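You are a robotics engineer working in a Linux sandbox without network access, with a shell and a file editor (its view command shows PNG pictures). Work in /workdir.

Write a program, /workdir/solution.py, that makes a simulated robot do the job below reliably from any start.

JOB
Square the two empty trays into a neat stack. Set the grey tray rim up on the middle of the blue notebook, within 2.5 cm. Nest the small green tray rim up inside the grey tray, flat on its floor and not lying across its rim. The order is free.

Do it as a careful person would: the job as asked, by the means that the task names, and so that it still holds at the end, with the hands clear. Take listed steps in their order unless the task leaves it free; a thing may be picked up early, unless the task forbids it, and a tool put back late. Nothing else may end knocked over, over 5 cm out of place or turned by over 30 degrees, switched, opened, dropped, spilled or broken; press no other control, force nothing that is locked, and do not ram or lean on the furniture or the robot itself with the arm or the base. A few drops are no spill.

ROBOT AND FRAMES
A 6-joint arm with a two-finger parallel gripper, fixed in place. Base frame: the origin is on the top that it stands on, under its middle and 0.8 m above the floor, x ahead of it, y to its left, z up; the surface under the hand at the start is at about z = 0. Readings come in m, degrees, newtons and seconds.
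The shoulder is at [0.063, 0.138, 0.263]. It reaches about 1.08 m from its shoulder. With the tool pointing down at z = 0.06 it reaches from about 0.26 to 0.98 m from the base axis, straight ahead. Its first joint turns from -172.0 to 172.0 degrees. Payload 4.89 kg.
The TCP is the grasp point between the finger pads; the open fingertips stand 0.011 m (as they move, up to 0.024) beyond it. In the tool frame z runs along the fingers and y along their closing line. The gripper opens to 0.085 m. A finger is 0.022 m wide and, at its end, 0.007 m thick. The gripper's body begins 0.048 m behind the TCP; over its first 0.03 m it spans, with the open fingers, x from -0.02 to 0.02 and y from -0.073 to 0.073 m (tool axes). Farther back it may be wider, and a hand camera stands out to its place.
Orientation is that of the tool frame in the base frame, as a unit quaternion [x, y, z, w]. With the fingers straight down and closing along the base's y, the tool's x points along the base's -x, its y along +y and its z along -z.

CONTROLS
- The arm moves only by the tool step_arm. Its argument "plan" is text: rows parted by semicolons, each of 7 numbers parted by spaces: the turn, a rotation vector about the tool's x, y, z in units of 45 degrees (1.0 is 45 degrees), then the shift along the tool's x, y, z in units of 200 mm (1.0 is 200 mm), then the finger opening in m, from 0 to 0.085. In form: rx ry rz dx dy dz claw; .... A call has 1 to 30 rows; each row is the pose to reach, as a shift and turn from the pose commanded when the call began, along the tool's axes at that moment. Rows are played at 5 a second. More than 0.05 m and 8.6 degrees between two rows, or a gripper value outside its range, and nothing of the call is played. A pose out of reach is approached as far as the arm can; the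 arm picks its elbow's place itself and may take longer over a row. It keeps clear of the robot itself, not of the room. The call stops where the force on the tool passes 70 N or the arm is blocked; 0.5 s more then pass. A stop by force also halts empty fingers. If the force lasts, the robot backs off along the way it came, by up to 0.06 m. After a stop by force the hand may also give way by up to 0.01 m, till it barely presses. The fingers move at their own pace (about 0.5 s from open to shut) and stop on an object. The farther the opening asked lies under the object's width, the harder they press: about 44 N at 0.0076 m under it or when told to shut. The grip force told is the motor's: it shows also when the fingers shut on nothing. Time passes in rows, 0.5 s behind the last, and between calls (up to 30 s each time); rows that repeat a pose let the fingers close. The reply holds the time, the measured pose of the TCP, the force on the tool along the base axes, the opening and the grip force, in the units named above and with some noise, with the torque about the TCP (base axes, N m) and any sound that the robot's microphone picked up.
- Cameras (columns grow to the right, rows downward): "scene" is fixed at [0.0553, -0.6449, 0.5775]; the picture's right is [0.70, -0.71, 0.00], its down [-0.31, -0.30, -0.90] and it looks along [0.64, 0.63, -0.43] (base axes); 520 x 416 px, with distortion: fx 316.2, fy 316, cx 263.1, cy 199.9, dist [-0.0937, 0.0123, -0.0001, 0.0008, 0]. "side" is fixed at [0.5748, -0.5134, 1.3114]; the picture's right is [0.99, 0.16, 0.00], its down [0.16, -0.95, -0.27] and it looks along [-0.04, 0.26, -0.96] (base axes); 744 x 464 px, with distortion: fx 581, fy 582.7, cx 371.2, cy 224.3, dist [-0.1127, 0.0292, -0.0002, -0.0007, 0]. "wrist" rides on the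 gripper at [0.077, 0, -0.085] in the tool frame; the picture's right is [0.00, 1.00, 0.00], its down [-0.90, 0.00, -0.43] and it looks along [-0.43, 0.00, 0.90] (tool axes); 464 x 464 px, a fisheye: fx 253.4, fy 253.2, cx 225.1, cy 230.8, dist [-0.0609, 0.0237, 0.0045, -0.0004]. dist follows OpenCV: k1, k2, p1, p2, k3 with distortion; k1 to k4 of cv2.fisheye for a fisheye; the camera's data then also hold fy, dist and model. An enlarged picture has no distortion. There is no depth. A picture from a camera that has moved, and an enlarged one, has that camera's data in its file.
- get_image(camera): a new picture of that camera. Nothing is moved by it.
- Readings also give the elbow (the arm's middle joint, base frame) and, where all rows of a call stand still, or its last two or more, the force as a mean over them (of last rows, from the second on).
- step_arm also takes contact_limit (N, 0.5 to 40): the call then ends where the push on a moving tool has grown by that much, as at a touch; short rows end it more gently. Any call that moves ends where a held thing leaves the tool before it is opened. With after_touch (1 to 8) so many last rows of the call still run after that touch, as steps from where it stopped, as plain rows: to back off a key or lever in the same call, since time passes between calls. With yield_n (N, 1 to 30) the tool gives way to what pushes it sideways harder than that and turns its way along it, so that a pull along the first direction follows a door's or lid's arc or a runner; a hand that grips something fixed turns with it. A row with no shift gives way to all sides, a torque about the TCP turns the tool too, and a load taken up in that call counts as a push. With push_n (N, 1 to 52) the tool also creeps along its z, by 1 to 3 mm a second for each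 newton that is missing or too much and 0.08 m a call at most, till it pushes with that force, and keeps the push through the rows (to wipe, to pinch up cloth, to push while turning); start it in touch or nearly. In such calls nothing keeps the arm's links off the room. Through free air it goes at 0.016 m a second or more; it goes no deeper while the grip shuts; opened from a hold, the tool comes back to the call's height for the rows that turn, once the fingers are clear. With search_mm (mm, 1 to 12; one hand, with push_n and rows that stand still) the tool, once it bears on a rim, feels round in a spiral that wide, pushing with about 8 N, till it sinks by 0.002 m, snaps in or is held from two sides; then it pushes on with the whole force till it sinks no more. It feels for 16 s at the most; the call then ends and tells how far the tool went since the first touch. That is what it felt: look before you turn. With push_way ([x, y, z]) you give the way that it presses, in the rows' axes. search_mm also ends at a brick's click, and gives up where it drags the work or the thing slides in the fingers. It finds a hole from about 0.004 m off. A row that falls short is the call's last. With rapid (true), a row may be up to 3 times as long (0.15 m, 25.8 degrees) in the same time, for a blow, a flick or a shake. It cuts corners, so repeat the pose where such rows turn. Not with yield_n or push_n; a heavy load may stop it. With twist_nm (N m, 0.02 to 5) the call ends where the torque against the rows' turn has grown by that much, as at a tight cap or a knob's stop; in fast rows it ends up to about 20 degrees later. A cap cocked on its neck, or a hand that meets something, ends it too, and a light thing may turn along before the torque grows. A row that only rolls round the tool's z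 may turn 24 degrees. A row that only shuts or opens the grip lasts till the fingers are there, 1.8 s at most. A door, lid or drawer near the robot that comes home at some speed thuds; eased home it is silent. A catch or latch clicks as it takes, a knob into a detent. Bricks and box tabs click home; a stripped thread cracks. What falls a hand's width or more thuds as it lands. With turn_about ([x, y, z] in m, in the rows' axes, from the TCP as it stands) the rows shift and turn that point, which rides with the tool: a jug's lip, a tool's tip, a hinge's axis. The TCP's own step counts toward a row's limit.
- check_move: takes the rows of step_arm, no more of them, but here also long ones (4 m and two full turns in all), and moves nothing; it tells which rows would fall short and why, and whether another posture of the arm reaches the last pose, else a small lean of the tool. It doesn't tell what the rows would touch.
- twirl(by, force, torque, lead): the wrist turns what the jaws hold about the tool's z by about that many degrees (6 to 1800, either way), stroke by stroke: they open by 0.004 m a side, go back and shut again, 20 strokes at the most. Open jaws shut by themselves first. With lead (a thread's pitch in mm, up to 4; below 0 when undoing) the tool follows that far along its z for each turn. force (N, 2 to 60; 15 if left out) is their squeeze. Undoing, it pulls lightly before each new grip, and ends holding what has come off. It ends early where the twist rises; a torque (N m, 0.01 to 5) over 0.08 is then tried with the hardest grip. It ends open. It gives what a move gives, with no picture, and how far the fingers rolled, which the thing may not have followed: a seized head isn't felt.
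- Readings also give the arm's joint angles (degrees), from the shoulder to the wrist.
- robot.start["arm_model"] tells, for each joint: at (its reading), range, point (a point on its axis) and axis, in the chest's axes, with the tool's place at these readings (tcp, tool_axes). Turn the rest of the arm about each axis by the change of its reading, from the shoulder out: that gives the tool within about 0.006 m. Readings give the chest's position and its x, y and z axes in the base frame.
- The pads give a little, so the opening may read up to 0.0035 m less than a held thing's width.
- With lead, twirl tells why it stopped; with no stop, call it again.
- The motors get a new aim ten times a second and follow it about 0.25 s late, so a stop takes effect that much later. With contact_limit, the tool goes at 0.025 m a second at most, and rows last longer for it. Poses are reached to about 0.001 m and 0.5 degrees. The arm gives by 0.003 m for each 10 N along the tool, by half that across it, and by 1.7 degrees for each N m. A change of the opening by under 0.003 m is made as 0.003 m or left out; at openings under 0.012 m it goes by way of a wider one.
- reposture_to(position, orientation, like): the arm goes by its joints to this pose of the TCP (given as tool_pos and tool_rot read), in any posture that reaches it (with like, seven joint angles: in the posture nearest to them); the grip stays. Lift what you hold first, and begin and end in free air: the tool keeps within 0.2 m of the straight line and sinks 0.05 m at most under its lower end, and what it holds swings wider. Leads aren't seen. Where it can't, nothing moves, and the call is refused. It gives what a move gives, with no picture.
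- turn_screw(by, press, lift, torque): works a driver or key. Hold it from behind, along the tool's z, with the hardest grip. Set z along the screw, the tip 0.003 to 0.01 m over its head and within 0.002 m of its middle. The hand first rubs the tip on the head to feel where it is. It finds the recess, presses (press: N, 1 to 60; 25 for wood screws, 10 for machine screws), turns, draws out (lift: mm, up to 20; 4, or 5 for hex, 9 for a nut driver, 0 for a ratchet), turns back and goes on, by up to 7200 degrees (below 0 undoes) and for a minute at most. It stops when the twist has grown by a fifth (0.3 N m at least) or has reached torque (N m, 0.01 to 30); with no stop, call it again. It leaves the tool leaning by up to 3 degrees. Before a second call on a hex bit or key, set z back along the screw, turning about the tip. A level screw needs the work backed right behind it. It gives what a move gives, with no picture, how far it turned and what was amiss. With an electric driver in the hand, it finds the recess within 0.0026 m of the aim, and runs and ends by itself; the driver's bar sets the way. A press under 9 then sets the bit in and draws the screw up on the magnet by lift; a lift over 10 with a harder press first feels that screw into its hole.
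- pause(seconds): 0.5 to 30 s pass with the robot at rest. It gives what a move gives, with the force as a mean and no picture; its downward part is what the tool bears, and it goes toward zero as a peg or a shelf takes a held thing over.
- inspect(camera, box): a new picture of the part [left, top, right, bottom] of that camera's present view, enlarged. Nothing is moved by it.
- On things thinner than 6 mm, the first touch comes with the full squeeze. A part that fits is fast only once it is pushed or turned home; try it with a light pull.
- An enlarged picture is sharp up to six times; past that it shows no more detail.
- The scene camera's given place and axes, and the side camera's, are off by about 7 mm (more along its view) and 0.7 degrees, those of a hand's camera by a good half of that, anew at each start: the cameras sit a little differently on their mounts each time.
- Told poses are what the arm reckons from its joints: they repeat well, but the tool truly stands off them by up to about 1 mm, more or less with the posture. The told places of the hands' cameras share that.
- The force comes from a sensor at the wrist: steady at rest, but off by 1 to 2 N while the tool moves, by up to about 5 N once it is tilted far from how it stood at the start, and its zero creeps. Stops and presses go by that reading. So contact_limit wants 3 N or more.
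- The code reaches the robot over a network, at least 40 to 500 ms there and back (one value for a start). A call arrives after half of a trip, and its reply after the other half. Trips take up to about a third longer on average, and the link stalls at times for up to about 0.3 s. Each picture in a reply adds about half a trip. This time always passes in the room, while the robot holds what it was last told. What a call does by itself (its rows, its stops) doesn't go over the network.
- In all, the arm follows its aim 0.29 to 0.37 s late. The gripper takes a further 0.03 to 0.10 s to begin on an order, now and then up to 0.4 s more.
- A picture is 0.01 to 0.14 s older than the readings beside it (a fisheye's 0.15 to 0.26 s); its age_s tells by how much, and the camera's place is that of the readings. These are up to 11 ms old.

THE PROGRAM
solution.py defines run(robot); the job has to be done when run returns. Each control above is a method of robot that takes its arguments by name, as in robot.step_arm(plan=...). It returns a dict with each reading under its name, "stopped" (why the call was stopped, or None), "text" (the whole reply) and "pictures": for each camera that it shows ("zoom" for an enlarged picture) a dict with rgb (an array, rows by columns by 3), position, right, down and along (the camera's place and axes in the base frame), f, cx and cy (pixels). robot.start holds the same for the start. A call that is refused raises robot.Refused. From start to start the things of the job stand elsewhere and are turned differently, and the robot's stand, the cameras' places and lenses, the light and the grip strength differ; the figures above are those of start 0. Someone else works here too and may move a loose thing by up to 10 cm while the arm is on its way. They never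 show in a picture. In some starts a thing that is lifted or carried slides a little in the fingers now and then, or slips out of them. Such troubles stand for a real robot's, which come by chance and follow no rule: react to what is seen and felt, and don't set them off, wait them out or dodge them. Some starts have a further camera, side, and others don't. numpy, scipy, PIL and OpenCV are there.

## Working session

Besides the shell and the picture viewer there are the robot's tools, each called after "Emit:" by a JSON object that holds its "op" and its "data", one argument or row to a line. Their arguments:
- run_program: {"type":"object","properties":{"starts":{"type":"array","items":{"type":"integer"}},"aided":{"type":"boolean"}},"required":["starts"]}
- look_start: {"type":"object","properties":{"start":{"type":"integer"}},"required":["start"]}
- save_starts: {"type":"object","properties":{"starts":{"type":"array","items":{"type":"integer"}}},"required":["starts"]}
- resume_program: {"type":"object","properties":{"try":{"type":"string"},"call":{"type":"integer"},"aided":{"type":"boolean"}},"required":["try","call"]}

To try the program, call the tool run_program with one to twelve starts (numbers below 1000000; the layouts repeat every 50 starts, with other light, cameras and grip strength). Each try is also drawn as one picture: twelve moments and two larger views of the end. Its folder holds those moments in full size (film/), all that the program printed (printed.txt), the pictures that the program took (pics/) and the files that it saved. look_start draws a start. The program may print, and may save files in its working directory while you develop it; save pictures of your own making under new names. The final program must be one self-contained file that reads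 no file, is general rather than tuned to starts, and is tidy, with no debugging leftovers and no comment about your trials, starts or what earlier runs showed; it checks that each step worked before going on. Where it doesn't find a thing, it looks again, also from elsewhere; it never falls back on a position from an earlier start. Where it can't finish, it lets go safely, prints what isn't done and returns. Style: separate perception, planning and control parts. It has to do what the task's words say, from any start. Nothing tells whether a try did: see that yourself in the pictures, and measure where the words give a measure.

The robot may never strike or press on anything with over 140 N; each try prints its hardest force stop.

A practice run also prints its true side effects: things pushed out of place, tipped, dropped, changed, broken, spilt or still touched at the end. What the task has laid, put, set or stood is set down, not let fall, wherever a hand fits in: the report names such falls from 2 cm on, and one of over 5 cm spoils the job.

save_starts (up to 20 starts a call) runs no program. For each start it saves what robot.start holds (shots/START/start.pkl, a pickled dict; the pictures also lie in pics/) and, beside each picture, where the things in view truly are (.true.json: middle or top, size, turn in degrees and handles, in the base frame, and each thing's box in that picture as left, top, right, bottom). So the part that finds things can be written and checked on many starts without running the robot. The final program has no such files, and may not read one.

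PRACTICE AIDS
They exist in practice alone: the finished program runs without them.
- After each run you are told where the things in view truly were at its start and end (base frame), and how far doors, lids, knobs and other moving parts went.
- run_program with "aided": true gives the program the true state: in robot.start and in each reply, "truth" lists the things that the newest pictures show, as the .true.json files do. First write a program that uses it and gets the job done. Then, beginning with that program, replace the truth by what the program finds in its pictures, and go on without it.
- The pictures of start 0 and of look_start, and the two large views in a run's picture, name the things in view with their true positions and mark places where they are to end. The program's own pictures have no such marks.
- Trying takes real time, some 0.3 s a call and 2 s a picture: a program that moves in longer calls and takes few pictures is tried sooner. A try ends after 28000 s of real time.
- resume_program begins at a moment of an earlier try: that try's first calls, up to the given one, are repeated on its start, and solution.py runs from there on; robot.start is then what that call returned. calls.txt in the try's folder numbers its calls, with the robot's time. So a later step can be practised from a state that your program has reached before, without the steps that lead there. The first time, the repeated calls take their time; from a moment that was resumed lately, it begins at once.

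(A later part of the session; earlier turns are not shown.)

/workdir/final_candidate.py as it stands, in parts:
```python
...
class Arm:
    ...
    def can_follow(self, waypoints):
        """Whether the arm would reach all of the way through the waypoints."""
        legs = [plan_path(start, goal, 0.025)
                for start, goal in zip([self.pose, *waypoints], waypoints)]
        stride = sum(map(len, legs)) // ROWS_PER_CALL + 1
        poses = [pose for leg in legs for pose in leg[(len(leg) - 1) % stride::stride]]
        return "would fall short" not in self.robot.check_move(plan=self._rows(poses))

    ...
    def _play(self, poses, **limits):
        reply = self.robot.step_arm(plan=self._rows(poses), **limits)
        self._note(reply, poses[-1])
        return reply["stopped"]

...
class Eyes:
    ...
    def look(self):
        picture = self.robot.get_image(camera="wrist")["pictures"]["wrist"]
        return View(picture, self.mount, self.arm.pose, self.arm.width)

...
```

```bash
cd /workdir && ls runs/022_start34/pics | grep png | tr '\n' ' '; cat runs/022_start34/calls.txt | awk '{printf "%s:%s:%s ", $1,$2,$4}' | sed 's/step_arm/s/g; s/get_image/I/g; s/check_move/c/g'
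```

```text
000_scene.png 000_side.png 000_wrist.png 002_scene.png 006_wrist.png 008_wrist.png 011_wrist.png 013_wrist.png 016_wrist.png 019_wrist.png 021_wrist.png 024_wrist.png 028_wrist.png 032_wrist.png 036_wrist.png 038_wrist.png 047_wrist.png 050_wrist.png 051_scene.png 053_wrist.png 056_wrist.png 062_wrist.png 066_wrist.png 075_wrist.png 077_wrist.png 080_wrist.png 082_wrist.png 086_wrist.png 089_wrist.png 097_wrist.png 099_wrist.png 102_wrist.png 106_wrist.png 113_wrist.png 115_wrist.png 120_wrist.png 123_wrist.png 130_wrist.png 132_wrist.png 138_wrist.png 141_wrist.png 148_wrist.png 151_wrist.png 156_wrist.png 159_wrist.png 162_wrist.png 165_wrist.png 173_wrist.png 175_wrist.png 177_wrist.png 182_wrist.png 185_wrist.png 192_wrist.png 194_wrist.png 196_wrist.png 200_wrist.png 204_wrist.png 207_wrist.png 215_wrist.png 217_wrist.png 219_wrist.png 222_wrist.png 1:1.7:s 2:2.1:I 3:5.0:s 4:7.9:s 5:8.2:I 6:10.8:s 7:11.1:I 8:14.8:s 9:15.2:I 10:19.6:s 11:20.0:I 12:24.3:s 13:24.8:I 14:29.0:s 15:29.4:I 16:31.7:s 17:32.0:I 18:34.4:s 19:34.8:I 20:35.8:c 21:39.7:s 22:40.1:I 23:43.3:s 24:45.0:s 25:45.4:I 26:47.3:s 27:50.5:s 28:50.9:I 29:53.9:s 30:54.3:I 31:56.0:s 32:58.5:s 33:60.1:s 34:62.2:s 35:63.8:s 36:66.3:s 37:66.7:I 38:69.1:s 39:69.5:I 40:70.4:I 41:75.4:s 42:75.7:I 43:79.4:s 44:79.7:I 45:80.9:c 46:85.2:s 47:87.4:s 48:87.8:I 49:91.1:s 50:92.7:s 51:93.1:I 52:95.1:s 53:97.2:s 54:98.9:s 55:101.0:s 56:103.0:s 57:105.1:s 58:105.5:I 59:108.2:s 60:108.6:I 61:111.2:s 62:111.6:I 63:114.2:s 64:114.6:I 65:115.7:c 66:119.5:s 67:119.9:I 68:123.2:s 69:124.8:s 70:125.2:I 71:126.8:s 72:128.4:s 73:130.5:s 74:132.1:s 75:134.4:s 76:134.8:I 77:137.3:s 78:137.7:I 79:138.7:c 80:140.8:s 81:141.2:I 82:144.4:s 83:146.1:s 84:146.5:I 85:148.1:s 86:149.8:s 87:151.8:s 88:153.5:s 89:155.7:s 90:156.1:I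 91:158.5:s 92:158.9:I 93:159.9:c 94:160.3:c 95:162.6:s 96:162.9:I 97:166.2:s 98:167.9:s 99:168.3:I 100:169.9:s 101:171.6:s 102:173.7:s 103:175.3:s 104:177.6:s 105:177.9:I 106:180.4:s 107:180.8:I 108:181.7:c 109:182.1:c 110:182.5:c 111:185.0:s 112:185.3:I 113:188.6:s 114:190.2:s 115:190.6:I 116:192.2:s 117:193.9:s 118:196.0:s 119:197.8:s 120:200.3:s 121:200.7:I 122:203.3:s 123:203.7:I 124:204.7:c 125:209.8:s 126:212.0:s 127:212.5:I 128:215.8:s 129:217.4:s 130:217.8:I 131:219.6:s 132:222.1:s 133:222.4:I 134:225.6:s 135:226.0:I 136:227.7:s 137:230.3:s 138:231.9:s 139:234.0:s 140:235.7:s 141:239.8:s 142:240.1:I 143:242.7:s 144:243.1:I 145:247.0:s 146:247.3:I 147:248.5:c 148:252.0:s 149:253.9:s 150:254.3:I 151:257.7:s 152:259.4:s 153:259.8:I 154:261.7:s 155:263.3:s 156:265.4:s 157:267.2:s 158:269.3:s 159:269.7:I 160:272.1:s 161:272.5:I 162:276.3:s 163:276.7:I 164:277.8:c 165:281.2:s 166:283.1:s 167:283.5:I 168:287.0:s 169:288.6:s 170:289.1:I 171:291.1:s 172:294.6:s 173:295.0:I 174:297.2:s 175:299.5:s 176:301.2:s 177:303.2:s 178:305.1:s 179:307.1:s 180:307.5:I 181:311.2:s 182:311.6:I 183:313.9:s 184:314.3:I 185:317.0:s 186:317.4:I 187:319.5:s 
```

View /workdir/runs/022_start34/film.png

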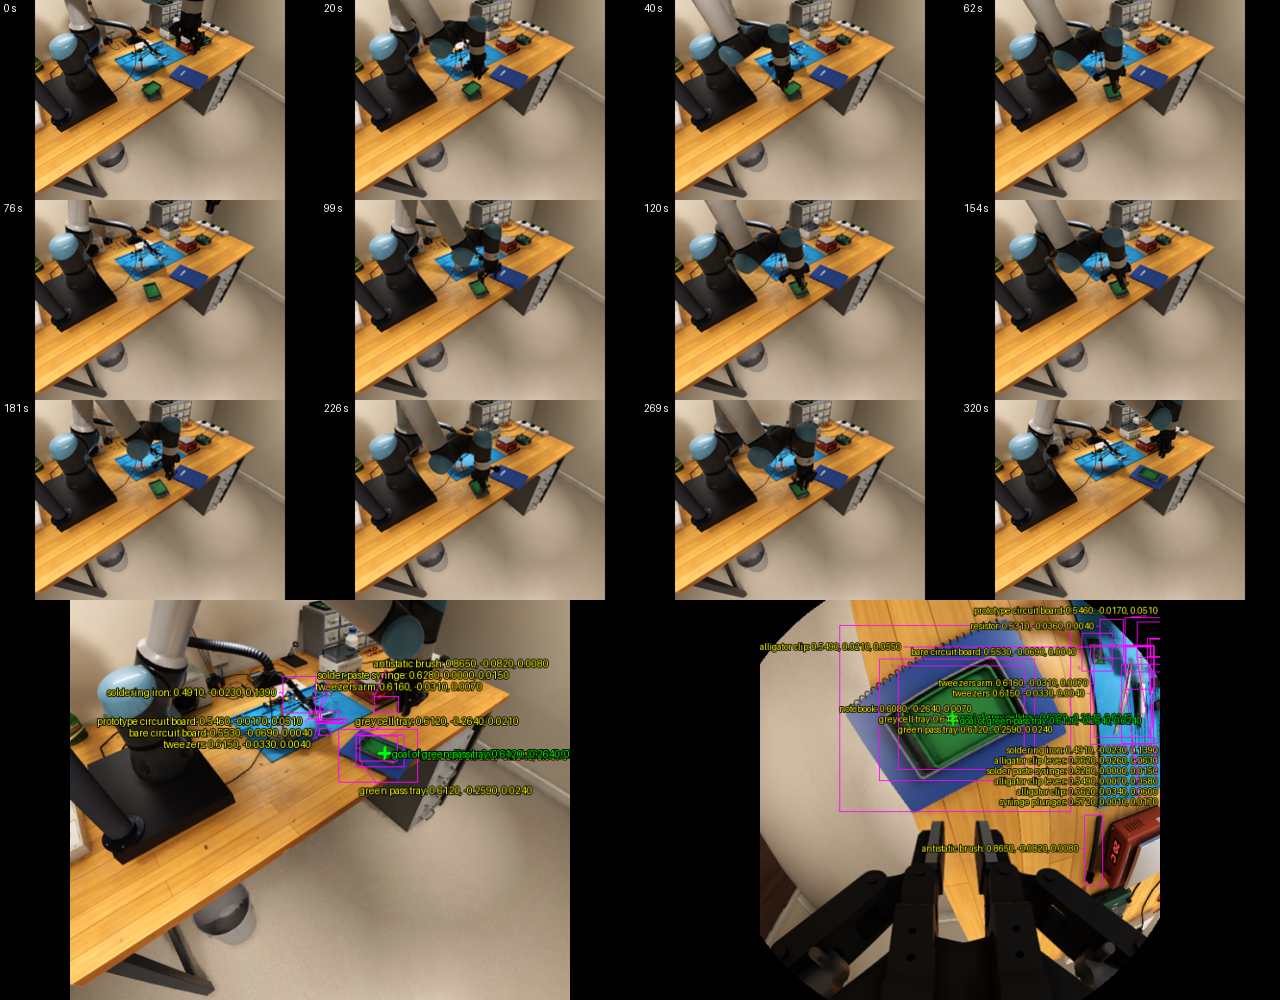

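```bash
cd /workdir; md5sum solution.py final_candidate.py; wc -l src/*.py; cat runs/022_start34/printed.txt | head -60
```

```text
4f0e2dc9d9451cf7736af3daefab8e3d  solution.py
4f0e2dc9d9451cf7736af3daefab8e3d  final_candidate.py
  106 src/a_head.py
  332 src/b_percept.py
  248 src/c_plan.py
  206 src/d_control.py
  183 src/e_job.py
  100 src/z_dev.py
 1175 total
Setback: the move was stopped in row 6: the held thing left the tool.
Setback: the green tray sits badly in the fingers.
Setback: the green tray sits badly in the fingers.
Setback: the green tray sits badly in the fingers.
Setback: the green tray sits badly in the fingers.
Setback: the move was stopped in row 4: the held thing left the tool.
Done: the trays are nested and stand on the middle of the notebook.
```

```bash
cd /workdir; cat src/e_job.py
```

```text
# ------------------------------------------------------------------------------------------------
# The job
# ------------------------------------------------------------------------------------------------

ROUNDS = 20
SUPPORTS = {GREEN: GREY, GREY: BOOK}

# A tray in the fingers: the hand's pose in the tray's frame, and the hand's pose as it took hold.
Load = namedtuple("Load", "shape grasp source")


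class Job:
    """Looks at how things stand, takes the next step, and backs out of a step that fails."""

    def __init__(self, robot):
        self.room = Room(overviews=[], blocks=[])
        self.arm = Arm(robot, self.room)
        self.eyes = Eyes(robot, self.arm, self.room)
        self.load = None
        self.tried = []
        self.nested = self.centred = False

    def inspect(self):
        """Measure how much of the job is done; returns whether all of it is."""
        self.nested = self.centred = False
        self.arm.set_opening(GRIPS[GREEN].approach)
        if not self.eyes.calibrated:
            self.eyes.calibrate()
        self.nested = is_nested(self.eyes.locate(GREEN), self.eyes.locate(GREY))
        if self.nested:
            self.centred = is_centred(self.eyes.known[GREY], self.eyes.locate(BOOK))
        return self.nested and self.centred

    def advance(self):
        if self.nested:
            self.pick(GREY)
            self.stand_on_notebook()
        else:
            self.pick(GREEN)
            self.nest()
        self.release()

    def pick(self, shape):
        """Grip a tray and lift it just clear."""
        arm, eyes, grip = self.arm, self.eyes, GRIPS[shape]
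        pose, support = eyes.known[shape], eyes.known[SUPPORTS[shape]]
        picks = plan_picks(shape, pose, support, arm.pose, self.room, self.tried)
        feasible = (pick for pick in picks if arm.can_follow(plan_errand(arm.pose, pick)))
        pick = next(feasible, picks[0])
        self.tried.append(pick.source)
        arm.travel(pick.approach)
        arm.set_opening(grip.approach)
        if not still_there(eyes.look(), shape, pose):
            raise Setback(f"the {shape.name} is not where it was")
        if arm.feel(pick.source) > 0.004:
            raise Setback(f"the fingers do not come down round the {shape.name}")
        self.load = Load(shape, pick.grasp, arm.pose)
        arm.set_opening(grip.squeeze)
        self.look_past_load()
        arm.rise(max(CARRY_HEIGHT - pose.origin[2], 0.016))

    def nest(self):
        """Measure the grey tray, line the green one up over it and lower it to the floor."""
        for attempt, nudge in enumerate((0.0, 0.0, 0.0015, -0.0015)):
            self.view_support(ahead=0.08)
            grey = self.eyes.known[GREY]
            self.hover(self.seat(), GREY.height - FLOOR + 0.008)
            view = self.look_past_load()
            if attempt == 0 and not still_there(view, GREY, grey):
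                continue
            if self.lower(self.seat().shifted(nudge * grey.axes[:, 1])):
                return
        raise Setback("the green tray does not go into the grey tray")

    def stand_on_notebook(self):
        for _ in range(2):
            self.view_support(ahead=0.0)
            if self.lower(self.seat()):
                return
        raise Setback("the grey tray does not come down on the notebook")

    def view_support(self, ahead):
        """Carry the load over its support, the hand so far ahead of its middle, and measure it."""
        shape = SUPPORTS[self.load.shape]
        for _ in range(4):
            expected, seat = self.eyes.known[shape], self.seat()
            above = Pose(expected.origin + ahead * heading(seat.yaw), seat.axes)
            self.hover(within_reach(above.at_height(seat.origin[2])), self.clearance())
            if self.eyes.update(self.look_past_load(), shape) <= FAIR_SUPPORT:
                break
            if apart(self.eyes.known[shape], expected) < 0.015:
                return
        raise Setback(f"the {shape.name} is not where it was")

    def clearance(self):
        """How far over its seat the load is carried."""
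        return CARRY_HEIGHT - (FLOOR if self.load.shape is GREEN else BOOK.height)

    def seat(self):
        shape, grasp, _ = self.load
        support = self.eyes.known[SUPPORTS[shape]]
        return plan_seat(shape, support, grasp, self.arm.pose, self.room)

    def hover(self, goal, height):
        """Carry the load to a height over a goal."""
        self.arm.move(*plan_carry(self.arm.pose, goal.shifted(height * UP)), step=0.025)

    def lower(self, seat):
        """Lower the load until it touches; returns whether that is in its seat."""
        self.arm.move(seat.at_height(self.arm.pose.origin[2]), step=0.01)
        self.arm.feel(seat.shifted(-0.005 * UP))
        self.check_grip()
        return self.arm.pose.origin[2] < seat.origin[2] + 0.004

    def check_grip(self):
        if not self.arm.holds(GRIPS[self.load.shape]):
            raise Setback(f"the {self.load.shape.name} is not in the fingers")

    def look_past_load(self):
        """Take a picture, see in it how the load sits in the fingers, and blank the load out."""
        self.check_grip()
        view, hand = self.eyes.look(), self.arm.pose
        shape, grasp, _ = self.load
        seen = fit(view, shape, hand @ grasp.inverse(), GRIPPED, pivot=hand)
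        if seen.support > FAIR_SUPPORT:
            self.load = self.load._replace(grasp=seen.pose.inverse() @ hand)
        elif shape is GREEN:
            raise Setback("the green tray sits badly in the fingers")
        view.hide((hand @ self.load.grasp.inverse()).apply(box(shape)))
        return view

    def release(self):
        """Open the fingers, draw them out and note where the load was left or may have fallen."""
        shape, grasp, _ = self.load
        self.arm.set_opening(GRIPS[shape].release)
        self.load = None
        left = self.arm.pose @ grasp.inverse()
        self.eyes.known[shape] = left.at_height(min(left.origin[2], BOOK.height))
        if shape is GREY:
            self.eyes.known[GREEN] = self.eyes.known[GREY] @ Pose(FLOOR * UP)
        self.arm.rise(0.04)

    def back_out(self):
        """After a setback, set any load down where it came from and draw the hand clear."""
        arm = self.arm
        self.eyes.attempt += 1
        if self.load is None:
            if arm.pose.origin[2] < TRAVEL_HEIGHT:
                arm.rise(0.03)
            return
        grip, source = GRIPS[self.load.shape], self.load.source
        if arm.holds(grip) and apart(arm.pose, source) > 0.005:
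            with suppress(Setback):
                self.hover(source, max(arm.pose.origin[2] - source.origin[2], 0.02))
        if arm.holds(grip):
            arm.feel(arm.pose.at_height(self.load.grasp.origin[2] - 0.005))
        self.release()

    def withdraw(self):
        self.arm.move(self.arm.pose.at_height(max(self.arm.pose.origin[2], TRAVEL_HEIGHT)))


def run(robot):
    job = Job(robot)
    troubles = (Setback, robot.Refused)
    for rounds_left in reversed(range(ROUNDS)):
        try:
            if job.inspect() or not rounds_left:
                break
            job.advance()
        except troubles as trouble:
            print(f"Setback: {trouble}.")
            with suppress(*troubles):
                job.back_out()
    with suppress(*troubles):
        job.withdraw()
    if job.nested and job.centred:
        print("Done: the trays are nested and stand on the middle of the notebook.")
    if not job.nested:
        print("Not done: the green tray is not seen flat inside the grey tray.")
    if not job.centred:
        print("Not done: the grey tray is not seen on the middle of the notebook.")
```

```bash
cd /workdir; cat src/a_head.py src/b_percept.py
```

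```text
"""Nest the green tray in the grey tray and stand the pair on the middle of the notebook.

Perception fits the outlines of the three things in the hand camera's pictures, planning turns
their poses into views, grasps and goals, control moves the arm, and the job ties them together
in a loop of looking, acting and checking. Lengths are in metres and angles in degrees.
"""
from collections import namedtuple
from contextlib import suppress
from itertools import product

import cv2
import numpy as np
from scipy.optimize import least_squares
from scipy.spatial.transform import Rotation

# ------------------------------------------------------------------------------------------------
# Geometry
# ------------------------------------------------------------------------------------------------

# A thing's frame lies in the middle of its underside, with x along its length and z up.
Shape = namedtuple("Shape", "name length width height")
GREEN = Shape("green tray", 0.100, 0.070, 0.014)
GREY = Shape("grey tray", 0.130, 0.080, 0.016)
BOOK = Shape("notebook", 0.210, 0.149, 0.013)
WALL = 0.003
FLOOR = 0.0035
UP = np.array([0.0, 0.0, 1.0])

# The hand's frame lies at the TCP, with y along the closing line and z up the fingers.
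HAND_TO_TOOL = np.diag([-1.0, 1.0, -1.0])
FINGER_HALF_WIDTH = 0.011
FULL_OPENING = 0.085


class Pose:
    """A rigid frame: an origin and a matrix whose columns are its axes."""

    def __init__(self, origin=(0.0, 0.0, 0.0), axes=None):
        self.origin = np.array(origin, float)
        self.axes = np.eye(3) if axes is None else np.array(axes, float)

    @classmethod
    def level(cls, origin, yaw=0.0):
        return cls(origin, Rotation.from_euler("z", yaw, degrees=True).as_matrix())

    @classmethod
    def of_vector(cls, vector):
        """The pose given by a shift and a rotation vector in degrees."""
        return cls(vector[:3], Rotation.from_rotvec(np.array(vector[3:]), degrees=True).as_matrix())

    def __matmul__(self, other):
        return Pose(self.apply(other.origin), self.axes @ other.axes)

    def apply(self, points):
        return np.asarray(points) @ self.axes.T + self.origin

    def inverse(self):
        return Pose(-self.axes.T @ self.origin, self.axes.T)

    def shifted(self, shift):
        return Pose(self.origin + shift, self.axes)

    def at_height(self, z):
        return Pose([*self.origin[:2], z], self.axes)

    def levelled(self):
        return Pose.level(self.origin, self.yaw)

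    @property
    def turn(self):
        return Rotation.from_matrix(self.axes).as_rotvec(degrees=True)

    @property
    def yaw(self):
        return np.degrees(np.arctan2(self.axes[1, 0], self.axes[0, 0]))

    @property
    def tilt(self):
        return np.degrees(np.arccos(min(1.0, abs(self.axes[2, 2]))))


def wrap(angle, period=360.0):
    return (angle + period / 2) % period - period / 2


def heading(yaw):
    return np.array([np.cos(np.radians(yaw)), np.sin(np.radians(yaw)), 0.0])


def apart(first, second):
    """The level distance between two poses."""
    return np.linalg.norm((first.origin - second.origin)[:2])


def box(shape):
    """The corners of the box that holds a thing, in its own frame."""
    corners = np.array(list(product((-0.5, 0.5), (-0.5, 0.5), (0.0, 1.0))))
    return corners * [shape.length, shape.width, shape.height]


def fingertip_reach(opening):
    """How far the fingertips stand beyond the TCP; they swing on links as the gripper shuts."""
    link = 0.057
    return 0.024 - link + np.sqrt(link ** 2 - (opening / 2 - 0.006) ** 2)


# ------------------------------------------------------------------------------------------------
# Perception
# ------------------------------------------------------------------------------------------------

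Colours = namedtuple("Colours", "green blue wood grey pale")
Edges = namedtuple("Edges", "view points tangents rays visible")
Sighting = namedtuple("Sighting", "pose agreeing support")

EDGE_ROUNDING = 0.001
FOOT_INSET = 0.0012
EDGE_NOISE = 0.5  # pixels
GOOD_SUPPORT = 0.8
FAIR_SUPPORT = 0.6
FEWEST_POINTS = 30

# How far a guessed pose may be off: along its x, y and z, then about them.
MOUNT_DOUBT = np.array([0.004, 0.004, 0.006, 0.4, 0.4, 0.4])
FREE = np.array([0.05, 0.05, 0.03, 15.0, 15.0, 30.0])
LEVEL = np.array([0.05, 0.05, 0.03, 0.05, 0.05, 30.0])
FLAT = np.array([0.05, 0.05, 0.0003, 0.05, 0.05, 30.0])
GRIPPED = np.array([0.01, 0.0002, 0.004, 0.1, 5.0, 0.1])


def classify(rgb):
    """Sort pixels into the colours of the things, the bench's wood, and pale floor or glare."""
    r, g, b = rgb[..., 0], rgb[..., 1], rgb[..., 2]
    high, low = rgb.max(-1), rgb.min(-1)
    scale = high + 14.0
    green = (g - np.maximum(r, b)) / scale > 0.13
    blue = (b - np.maximum(r, g)) / scale > np.interp(high, (130, 200), (0.16, 0.07))
    blue &= g - r < 0.52 * (b - r)
    wood = ((r - b) / scale > 0.3) & (r > 0.97 * g) & (g > b)
    plain = ((high - low) / scale < 0.3) & ~green & ~blue
    return Colours(green, blue, wood, plain & (high <= 190), plain & (high > 190))


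def outline_cues(shape, rgb):
    """A signal that falls across the thing's outline, and what may lie inside and outside it."""
    r, g, b = rgb[..., 0], rgb[..., 1], rgb[..., 2]
    colours = classify(rgb)
    if shape is GREEN:
        return g - (r + b) / 2, colours.green, ~colours.green
    if shape is BOOK:
        return b - np.maximum(r, g), colours.blue, ~colours.blue
    high, low = rgb.max(-1), rgb.min(-1)
    tinted = colours.wood & (high - low < 0.42 * high) & (high < 160)
    return (np.minimum(low, 150.0) - high, colours.grey | tinted,
            (colours.wood & ~tinted) | colours.blue | colours.pale)


def gripper_hulls(opening):
    """Convex pieces that cover the gripper, in the hand's frame."""
    tip, pad = -fingertip_reach(opening), opening / 2
    sections = [(0.0125, pad - 0.001, pad + 0.011, tip - 0.001),
                (0.0135, pad - 0.001, pad + 0.019, tip + 0.036),
                (0.0150, pad - 0.003, pad + 0.033, tip + 0.044),
                (0.0200, 0.0, 0.052 + pad / 2, 0.068),
                (0.0400, 0.0, 0.060, 0.088)]
    hulls = [np.array([[x * half, side * y, z] for half, inner, outer, z in pair
                       for x in (-1, 1) for y in (inner, outer)])
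             for pair in zip(sections, sections[1:]) for side in (-1, 1)]
    return hulls + [np.array(list(product((-0.02, 0.02), (-0.03, 0.03), (0.045, 0.088))))]


class View:
    """A picture with its camera. The mount is the hand camera's offset from its told place."""

    def __init__(self, picture, mount=Pose(), hand=None, opening=0.0):
        self.rgb = picture["rgb"].astype(np.float32)
        axes = np.array([picture["right"], picture["down"], picture["along"]]).T
        self.told = Pose(picture["position"], Rotation.from_matrix(axes).as_matrix())
        self.mount = mount
        self.focal = np.array([picture["f"], picture.get("fy", picture["f"])])
        self.centre = np.array([picture["cx"], picture["cy"]])
        self.fisheye = picture.get("model") == "fisheye"
        self.dist = np.array(picture.get("dist", np.zeros(5)), float)
        self.clear = (cv2.blur(self.rgb.max(-1), (5, 5)) > 3).astype(np.uint8)
        if hand is not None:
            for hull in gripper_hulls(opening):
                self.hide(hand.apply(hull))

    @property
    def camera(self):
        return self.told @ self.mount

    def project(self, points):
        x, y, z = np.moveaxis(self.camera.inverse().apply(points), -1, 0)
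        radius = np.maximum(np.hypot(x, y), 1e-9)
        angle = np.arctan2(radius, z)
        if self.fisheye:
            gain = self._bend(angle) / radius
            u, v = x * gain, y * gain
        else:
            k1, k2, p1, p2, k3 = self.dist
            x, y = x / np.maximum(z, 1e-6), y / np.maximum(z, 1e-6)
            r2 = x * x + y * y
            gain = 1 + r2 * (k1 + r2 * (k2 + r2 * k3))
            u = x * gain + 2 * p1 * x * y + p2 * (r2 + 2 * x * x)
            v = y * gain + 2 * p2 * x * y + p1 * (r2 + 2 * y * y)
        pixels = np.stack([u, v], -1) * self.focal + self.centre
        pixels[angle > (1.7 if self.fisheye else 1.0)] = -1000.0
        return pixels

    def rays(self, pixels):
        """Unit rays through pixels of the hand camera, in that camera's frame."""
        flat = (pixels - self.centre) / self.focal
        radius = np.maximum(np.linalg.norm(flat, axis=-1), 1e-9)
        angles = np.linspace(0.0, 1.5, 600)
        angle = np.interp(radius, self._bend(angles), angles)
        return np.column_stack([flat * (np.sin(angle) / radius)[:, None], np.cos(angle)])

    def _bend(self, angle):
        return angle * np.polyval([*self.dist[3::-1], 1.0], angle ** 2)

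    def sample(self, pixels):
        """The colours at a grid of pixels, and whether the scene shows there."""
        pixels = pixels.astype(np.float32)
        return (cv2.remap(self.rgb, pixels, None, cv2.INTER_LINEAR),
                cv2.remap(self.clear, pixels, None, cv2.INTER_NEAREST) > 0)

    def hide(self, hull):
        """Mark the part of the picture behind a convex body as showing nothing."""
        share = np.linspace(0.0, 1.0, 5)[:, None, None, None]
        pixels = self.project((hull[:, None] * share + hull[None] * (1 - share)).reshape(-1, 3))
        pixels = pixels[pixels[:, 0] > -1000.0]
        if len(pixels) > 2:
            cv2.fillConvexPoly(self.clear, cv2.convexHull(pixels.round().astype(np.int32)), 0)


def search(view, shape, around, span, yaws=range(0, 180, 4)):
    """The level pose near a point where the thing's colours best fill its footprint, or None.

    The footprint scores for the thing's colours inside it and for other colours around it.
    """
    cell = max(0.002, span / 110)
    steps = np.arange(-span - shape.length * 0.7, span + shape.length * 0.7, cell)
    x, y = np.meshgrid(around[0] + steps, around[1] + steps)
    top = np.full_like(x, around[2] + shape.height)
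    rgb, clear = view.sample(view.project(np.stack([x, y, top], -1)))
    green, blue, wood, grey, pale = (layer.astype(np.float32) for layer in classify(rgb))
    if shape is GREEN:
        within, without = 2 * green - 1, 1 - 2 * green
    elif shape is GREY:
        within, without = 3 * grey + 2.5 * green - 2, wood + blue + 0.5 * green - grey
    else:
        within, without = 2 * blue + green + pale + 0.6 * grey - 1, 1 - 2 * blue
    within, without = within * clear, without * clear
    near = np.hypot(x - around[0], y - around[1]) < span + shape.length / 2
    margin = max(0.012, 2.5 * cell)
    half = int((np.hypot(shape.length, shape.width) / 2 + 1.5 * margin) / cell)
    u, v = np.meshgrid(*[np.arange(-half, half + 1) * cell] * 2)
    best, found = (0.55 if shape is BOOK else 1.0), None
    for yaw in yaws:
        c, s, _ = heading(yaw)
        along, across = abs(u * c + v * s), abs(v * c - u * s)
        out = np.maximum(along - shape.length / 2, across - shape.width / 2)
        inner = (out < 0).astype(np.float32)
        ring = ((out >= 0) & (out < margin)).astype(np.float32)
        inside = cv2.filter2D(within, -1, inner / inner.sum(), borderType=cv2.BORDER_CONSTANT)
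        outside = cv2.filter2D(without, -1, ring / ring.sum(), borderType=cv2.BORDER_CONSTANT)
        score = np.where(near & (inside > 0.15), inside + outside, 0.0)
        place = np.unravel_index(score.argmax(), score.shape)
        if score[place] > best:
            best, found = score[place], Pose.level([x[place], y[place], around[2]], yaw)
    return found


def outline(shape, eye):
    """Points on the straight edges that bound the thing as seen from a point in its frame."""
    half = np.array([shape.length, shape.width, 0.0]) / 2
    points, tangents = [], []
    for normal in np.array([[1.0, 0, 0], [0, 1.0, 0], [-1.0, 0, 0], [0, -1.0, 0]]):
        tangent = np.cross(UP, normal)
        out, along = abs(half @ normal) - EDGE_ROUNDING, abs(half @ tangent) - 0.009
        rim = normal * out + UP * (shape.height - EDGE_ROUNDING)
        foot = normal * (out - FOOT_INSET) + UP * EDGE_ROUNDING
        wall_shows = shape is not BOOK and np.cross(tangent, rim - foot) @ (eye - rim) > 0
        for offset in np.linspace(-along, along, int(along / shape.length * 60)):
            points.append((foot if wall_shows else rim) + tangent * offset)
            tangents.append(tangent)
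    return np.array(points), np.array(tangents)


def find_edges(view, shape, pose, reach):
    """Look across the expected outline, reach pixels to either side, for where it truly lies."""
    points, tangents = outline(shape, pose.inverse().apply(view.camera.origin))
    pixels = view.project(pose.apply(points))
    along = view.project(pose.apply(points + 0.001 * tangents)) - pixels
    along /= np.maximum(np.linalg.norm(along, axis=1, keepdims=True), 1e-9)
    across = np.column_stack([-along[:, 1], along[:, 0]])
    offsets = np.arange(-reach - 3, reach + 3.1, 0.5)
    lines = pixels[:, None] + across[:, None] * offsets[:, None]
    samples = [view.sample(lines + along[:, None] * side) for side in (-1.0, 0.0, 1.0)]
    rgb, clear = np.mean([rgb for rgb, _ in samples], 0), samples[1][1]
    signal, inner, outer = outline_cues(shape, rgb)
    fall = signal[:, 5:-7] - signal[:, 7:-5]
    offsets = offsets[6:-6]
    valid = (inner[:, 2:-10] & (inner[:, :-12] | inner[:, 4:-8]) & outer[:, 10:-2] & outer[:, 12:]
             & clear[:, :-12] & clear[:, 12:] & (fall > 3))
    score = np.where(valid, np.sqrt(abs(fall)) * np.exp(-0.5 * (offsets / reach) ** 2), 0.0)
    peak = offsets[score.argmax(1)]
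    for _ in range(3):
        if shape is GREEN:  # its walls mirror the wood, so place the edge by plain contrast
            rows, at = np.arange(len(peak)), np.abs(offsets - peak[:, None]).argmin(1) + 6
            contrast = rgb[rows, at - 4] - rgb[rows, at + 4]
            fall = ((rgb[:, 5:-7] - rgb[:, 7:-5]) * contrast[:, None]).sum(-1)
        weight = np.maximum(fall, 0) ** 2 * (abs(offsets - peak[:, None]) < 1.8) + 1e-9
        peak = weight @ offsets / weight.sum(1)
    middle = clear.shape[1] // 2
    visible = clear[:, middle - 6] & clear[:, middle + 6]
    if shape is not GREEN:
        visible &= ~classify(rgb[:, middle - 2:middle + 3]).green.any(1)
    found = visible & valid.any(1)
    rays = view.rays(pixels + across * peak[:, None])
    return Edges(view, points[found], tangents[found], rays[found], visible.sum())


def misfit(edges, pose, mount):
    """How many pixels outside the outline of the thing at this pose each found edge point lies."""
    camera = pose.inverse() @ edges.view.told @ mount
    sight = edges.points - camera.origin
    normal = np.cross(sight, edges.tangents)
    distance = np.linalg.norm(normal, axis=1)
    rays = edges.rays @ camera.axes.T
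    angle = (normal * rays).sum(1) / distance - EDGE_ROUNDING / np.linalg.norm(sight, axis=1)
    return angle * edges.view.focal[0]


def soften(pixels):
    """Residuals whose squares are a Cauchy loss, so that stray edge points count for little."""
    scaled = pixels / EDGE_NOISE
    return np.sign(scaled) * np.sqrt(2.0 * np.log1p(scaled ** 2 / 2.0))


def judge(edges, pose, mount):
    """Count the edge points that agree with a pose; its support is their share of those in view."""
    agreeing = (abs(misfit(edges, pose, mount)) < 1.5).sum()
    return Sighting(pose, agreeing, agreeing / max(edges.visible, FEWEST_POINTS))


def fit(view, shape, guess, doubt, pivot=None, reaches=(14, 9, 5, 3)):
    """Fit a thing's pose to its outline; doubt is how far the guess may be off about the pivot."""
    pivot = pivot or guess
    change = np.zeros(6)

    def posed(change):
        return pivot @ Pose.of_vector(change * doubt) @ pivot.inverse() @ guess

    for reach in reaches:
        edges = find_edges(view, shape, posed(change), reach)
        slack = max(1.0, reach / 3)

        def residuals(change):
            pixels = misfit(edges, posed(change), view.mount)
            return np.concatenate([soften(pixels / slack), change])

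        change = least_squares(residuals, change, method="lm", max_nfev=140).x
    return judge(edges, posed(change), view.mount)


def fit_resting(view, shape, guess):
    """Fit a thing that lies still: level, unless its outline shows a clear tilt."""
    if shape is BOOK:
        return fit(view, shape, guess, FLAT)
    free = fit(view, shape, guess, FREE)
    level = fit(view, shape, free.pose.levelled(), LEVEL, reaches=(6, 4, 3))
    return free if 3.5 < free.pose.tilt < 30 and free.agreeing >= level.agreeing else level


def recognise(view, shape, guess, span=0.14):
    """The best fit of a thing: at its guessed pose, shifted within a span, or turned as well."""
    guesses = (guess, search(view, shape, guess.origin, span, [guess.yaw]),
               search(view, shape, guess.origin, span))
    return max((fit_resting(view, shape, pose) for pose in guesses if pose),
               key=lambda seen: seen.agreeing * seen.support)


def still_there(view, shape, pose):
    """Whether a thing shows at the pose that was measured before."""
    seen = fit(view, shape, pose, FLAT)
    return (seen.support > FAIR_SUPPORT and apart(seen.pose, pose) < 0.0035
            and abs(wrap(seen.pose.yaw - pose.yaw)) < 4)


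def crowding(views, points):
    """The share of points in space that clutter may fill: no view sees bare ground past them."""
    bare, shown = np.zeros((2, len(points)), bool)
    for view in views:
        rgb, clear = view.sample(view.project(points)[None])
        colours = classify(rgb)
        ground = colours.wood | colours.blue | colours.green | colours.pale
        ground |= colours.grey & (rgb.max(-1) > 110)
        bare |= (clear & ground)[0]
        shown |= clear[0]
    return np.mean(shown & ~bare)


def calibrate(views, guesses):
    """Fit the hand camera's mount together with the things that several views of theirs show.

    guesses maps each shape to its rough pose and the doubt in that. Returns the mount and the
    support in the view that agrees least.
    """
    shapes = list(guesses)
    change = np.zeros(6 + 6 * len(shapes))

    def unpack(change):
        mount, *rest = change.reshape(-1, 6)
        return Pose.of_vector(mount * MOUNT_DOUBT), [
            guesses[shape][0] @ Pose.of_vector(part * guesses[shape][1])
            for shape, part in zip(shapes, rest)]

    for reach in (18, 12, 6, 3, 3):
        mount, poses = unpack(change)
        for view in views:
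            view.mount = mount
        edge_sets = [(index, find_edges(view, shape, poses[index], reach))
                     for index, shape in enumerate(shapes) for view in views]
        slack = max(1.0, reach / 3)

        def residuals(change):
            mount, poses = unpack(change)
            return np.concatenate([soften(misfit(edges, poses[index], mount) / slack)
                                   for index, edges in edge_sets] + [change])

        change = least_squares(residuals, change, method="lm", max_nfev=400).x
    mount, poses = unpack(change)
    agreeing = [judge(edges, poses[index], mount).agreeing for index, edges in edge_sets]
    visible = [edges.visible for _, edges in edge_sets]
    agreeing, visible = np.reshape([agreeing, visible], (2, len(shapes), -1)).sum(1)
    return mount, min(agreeing / np.maximum(visible, FEWEST_POINTS))
```

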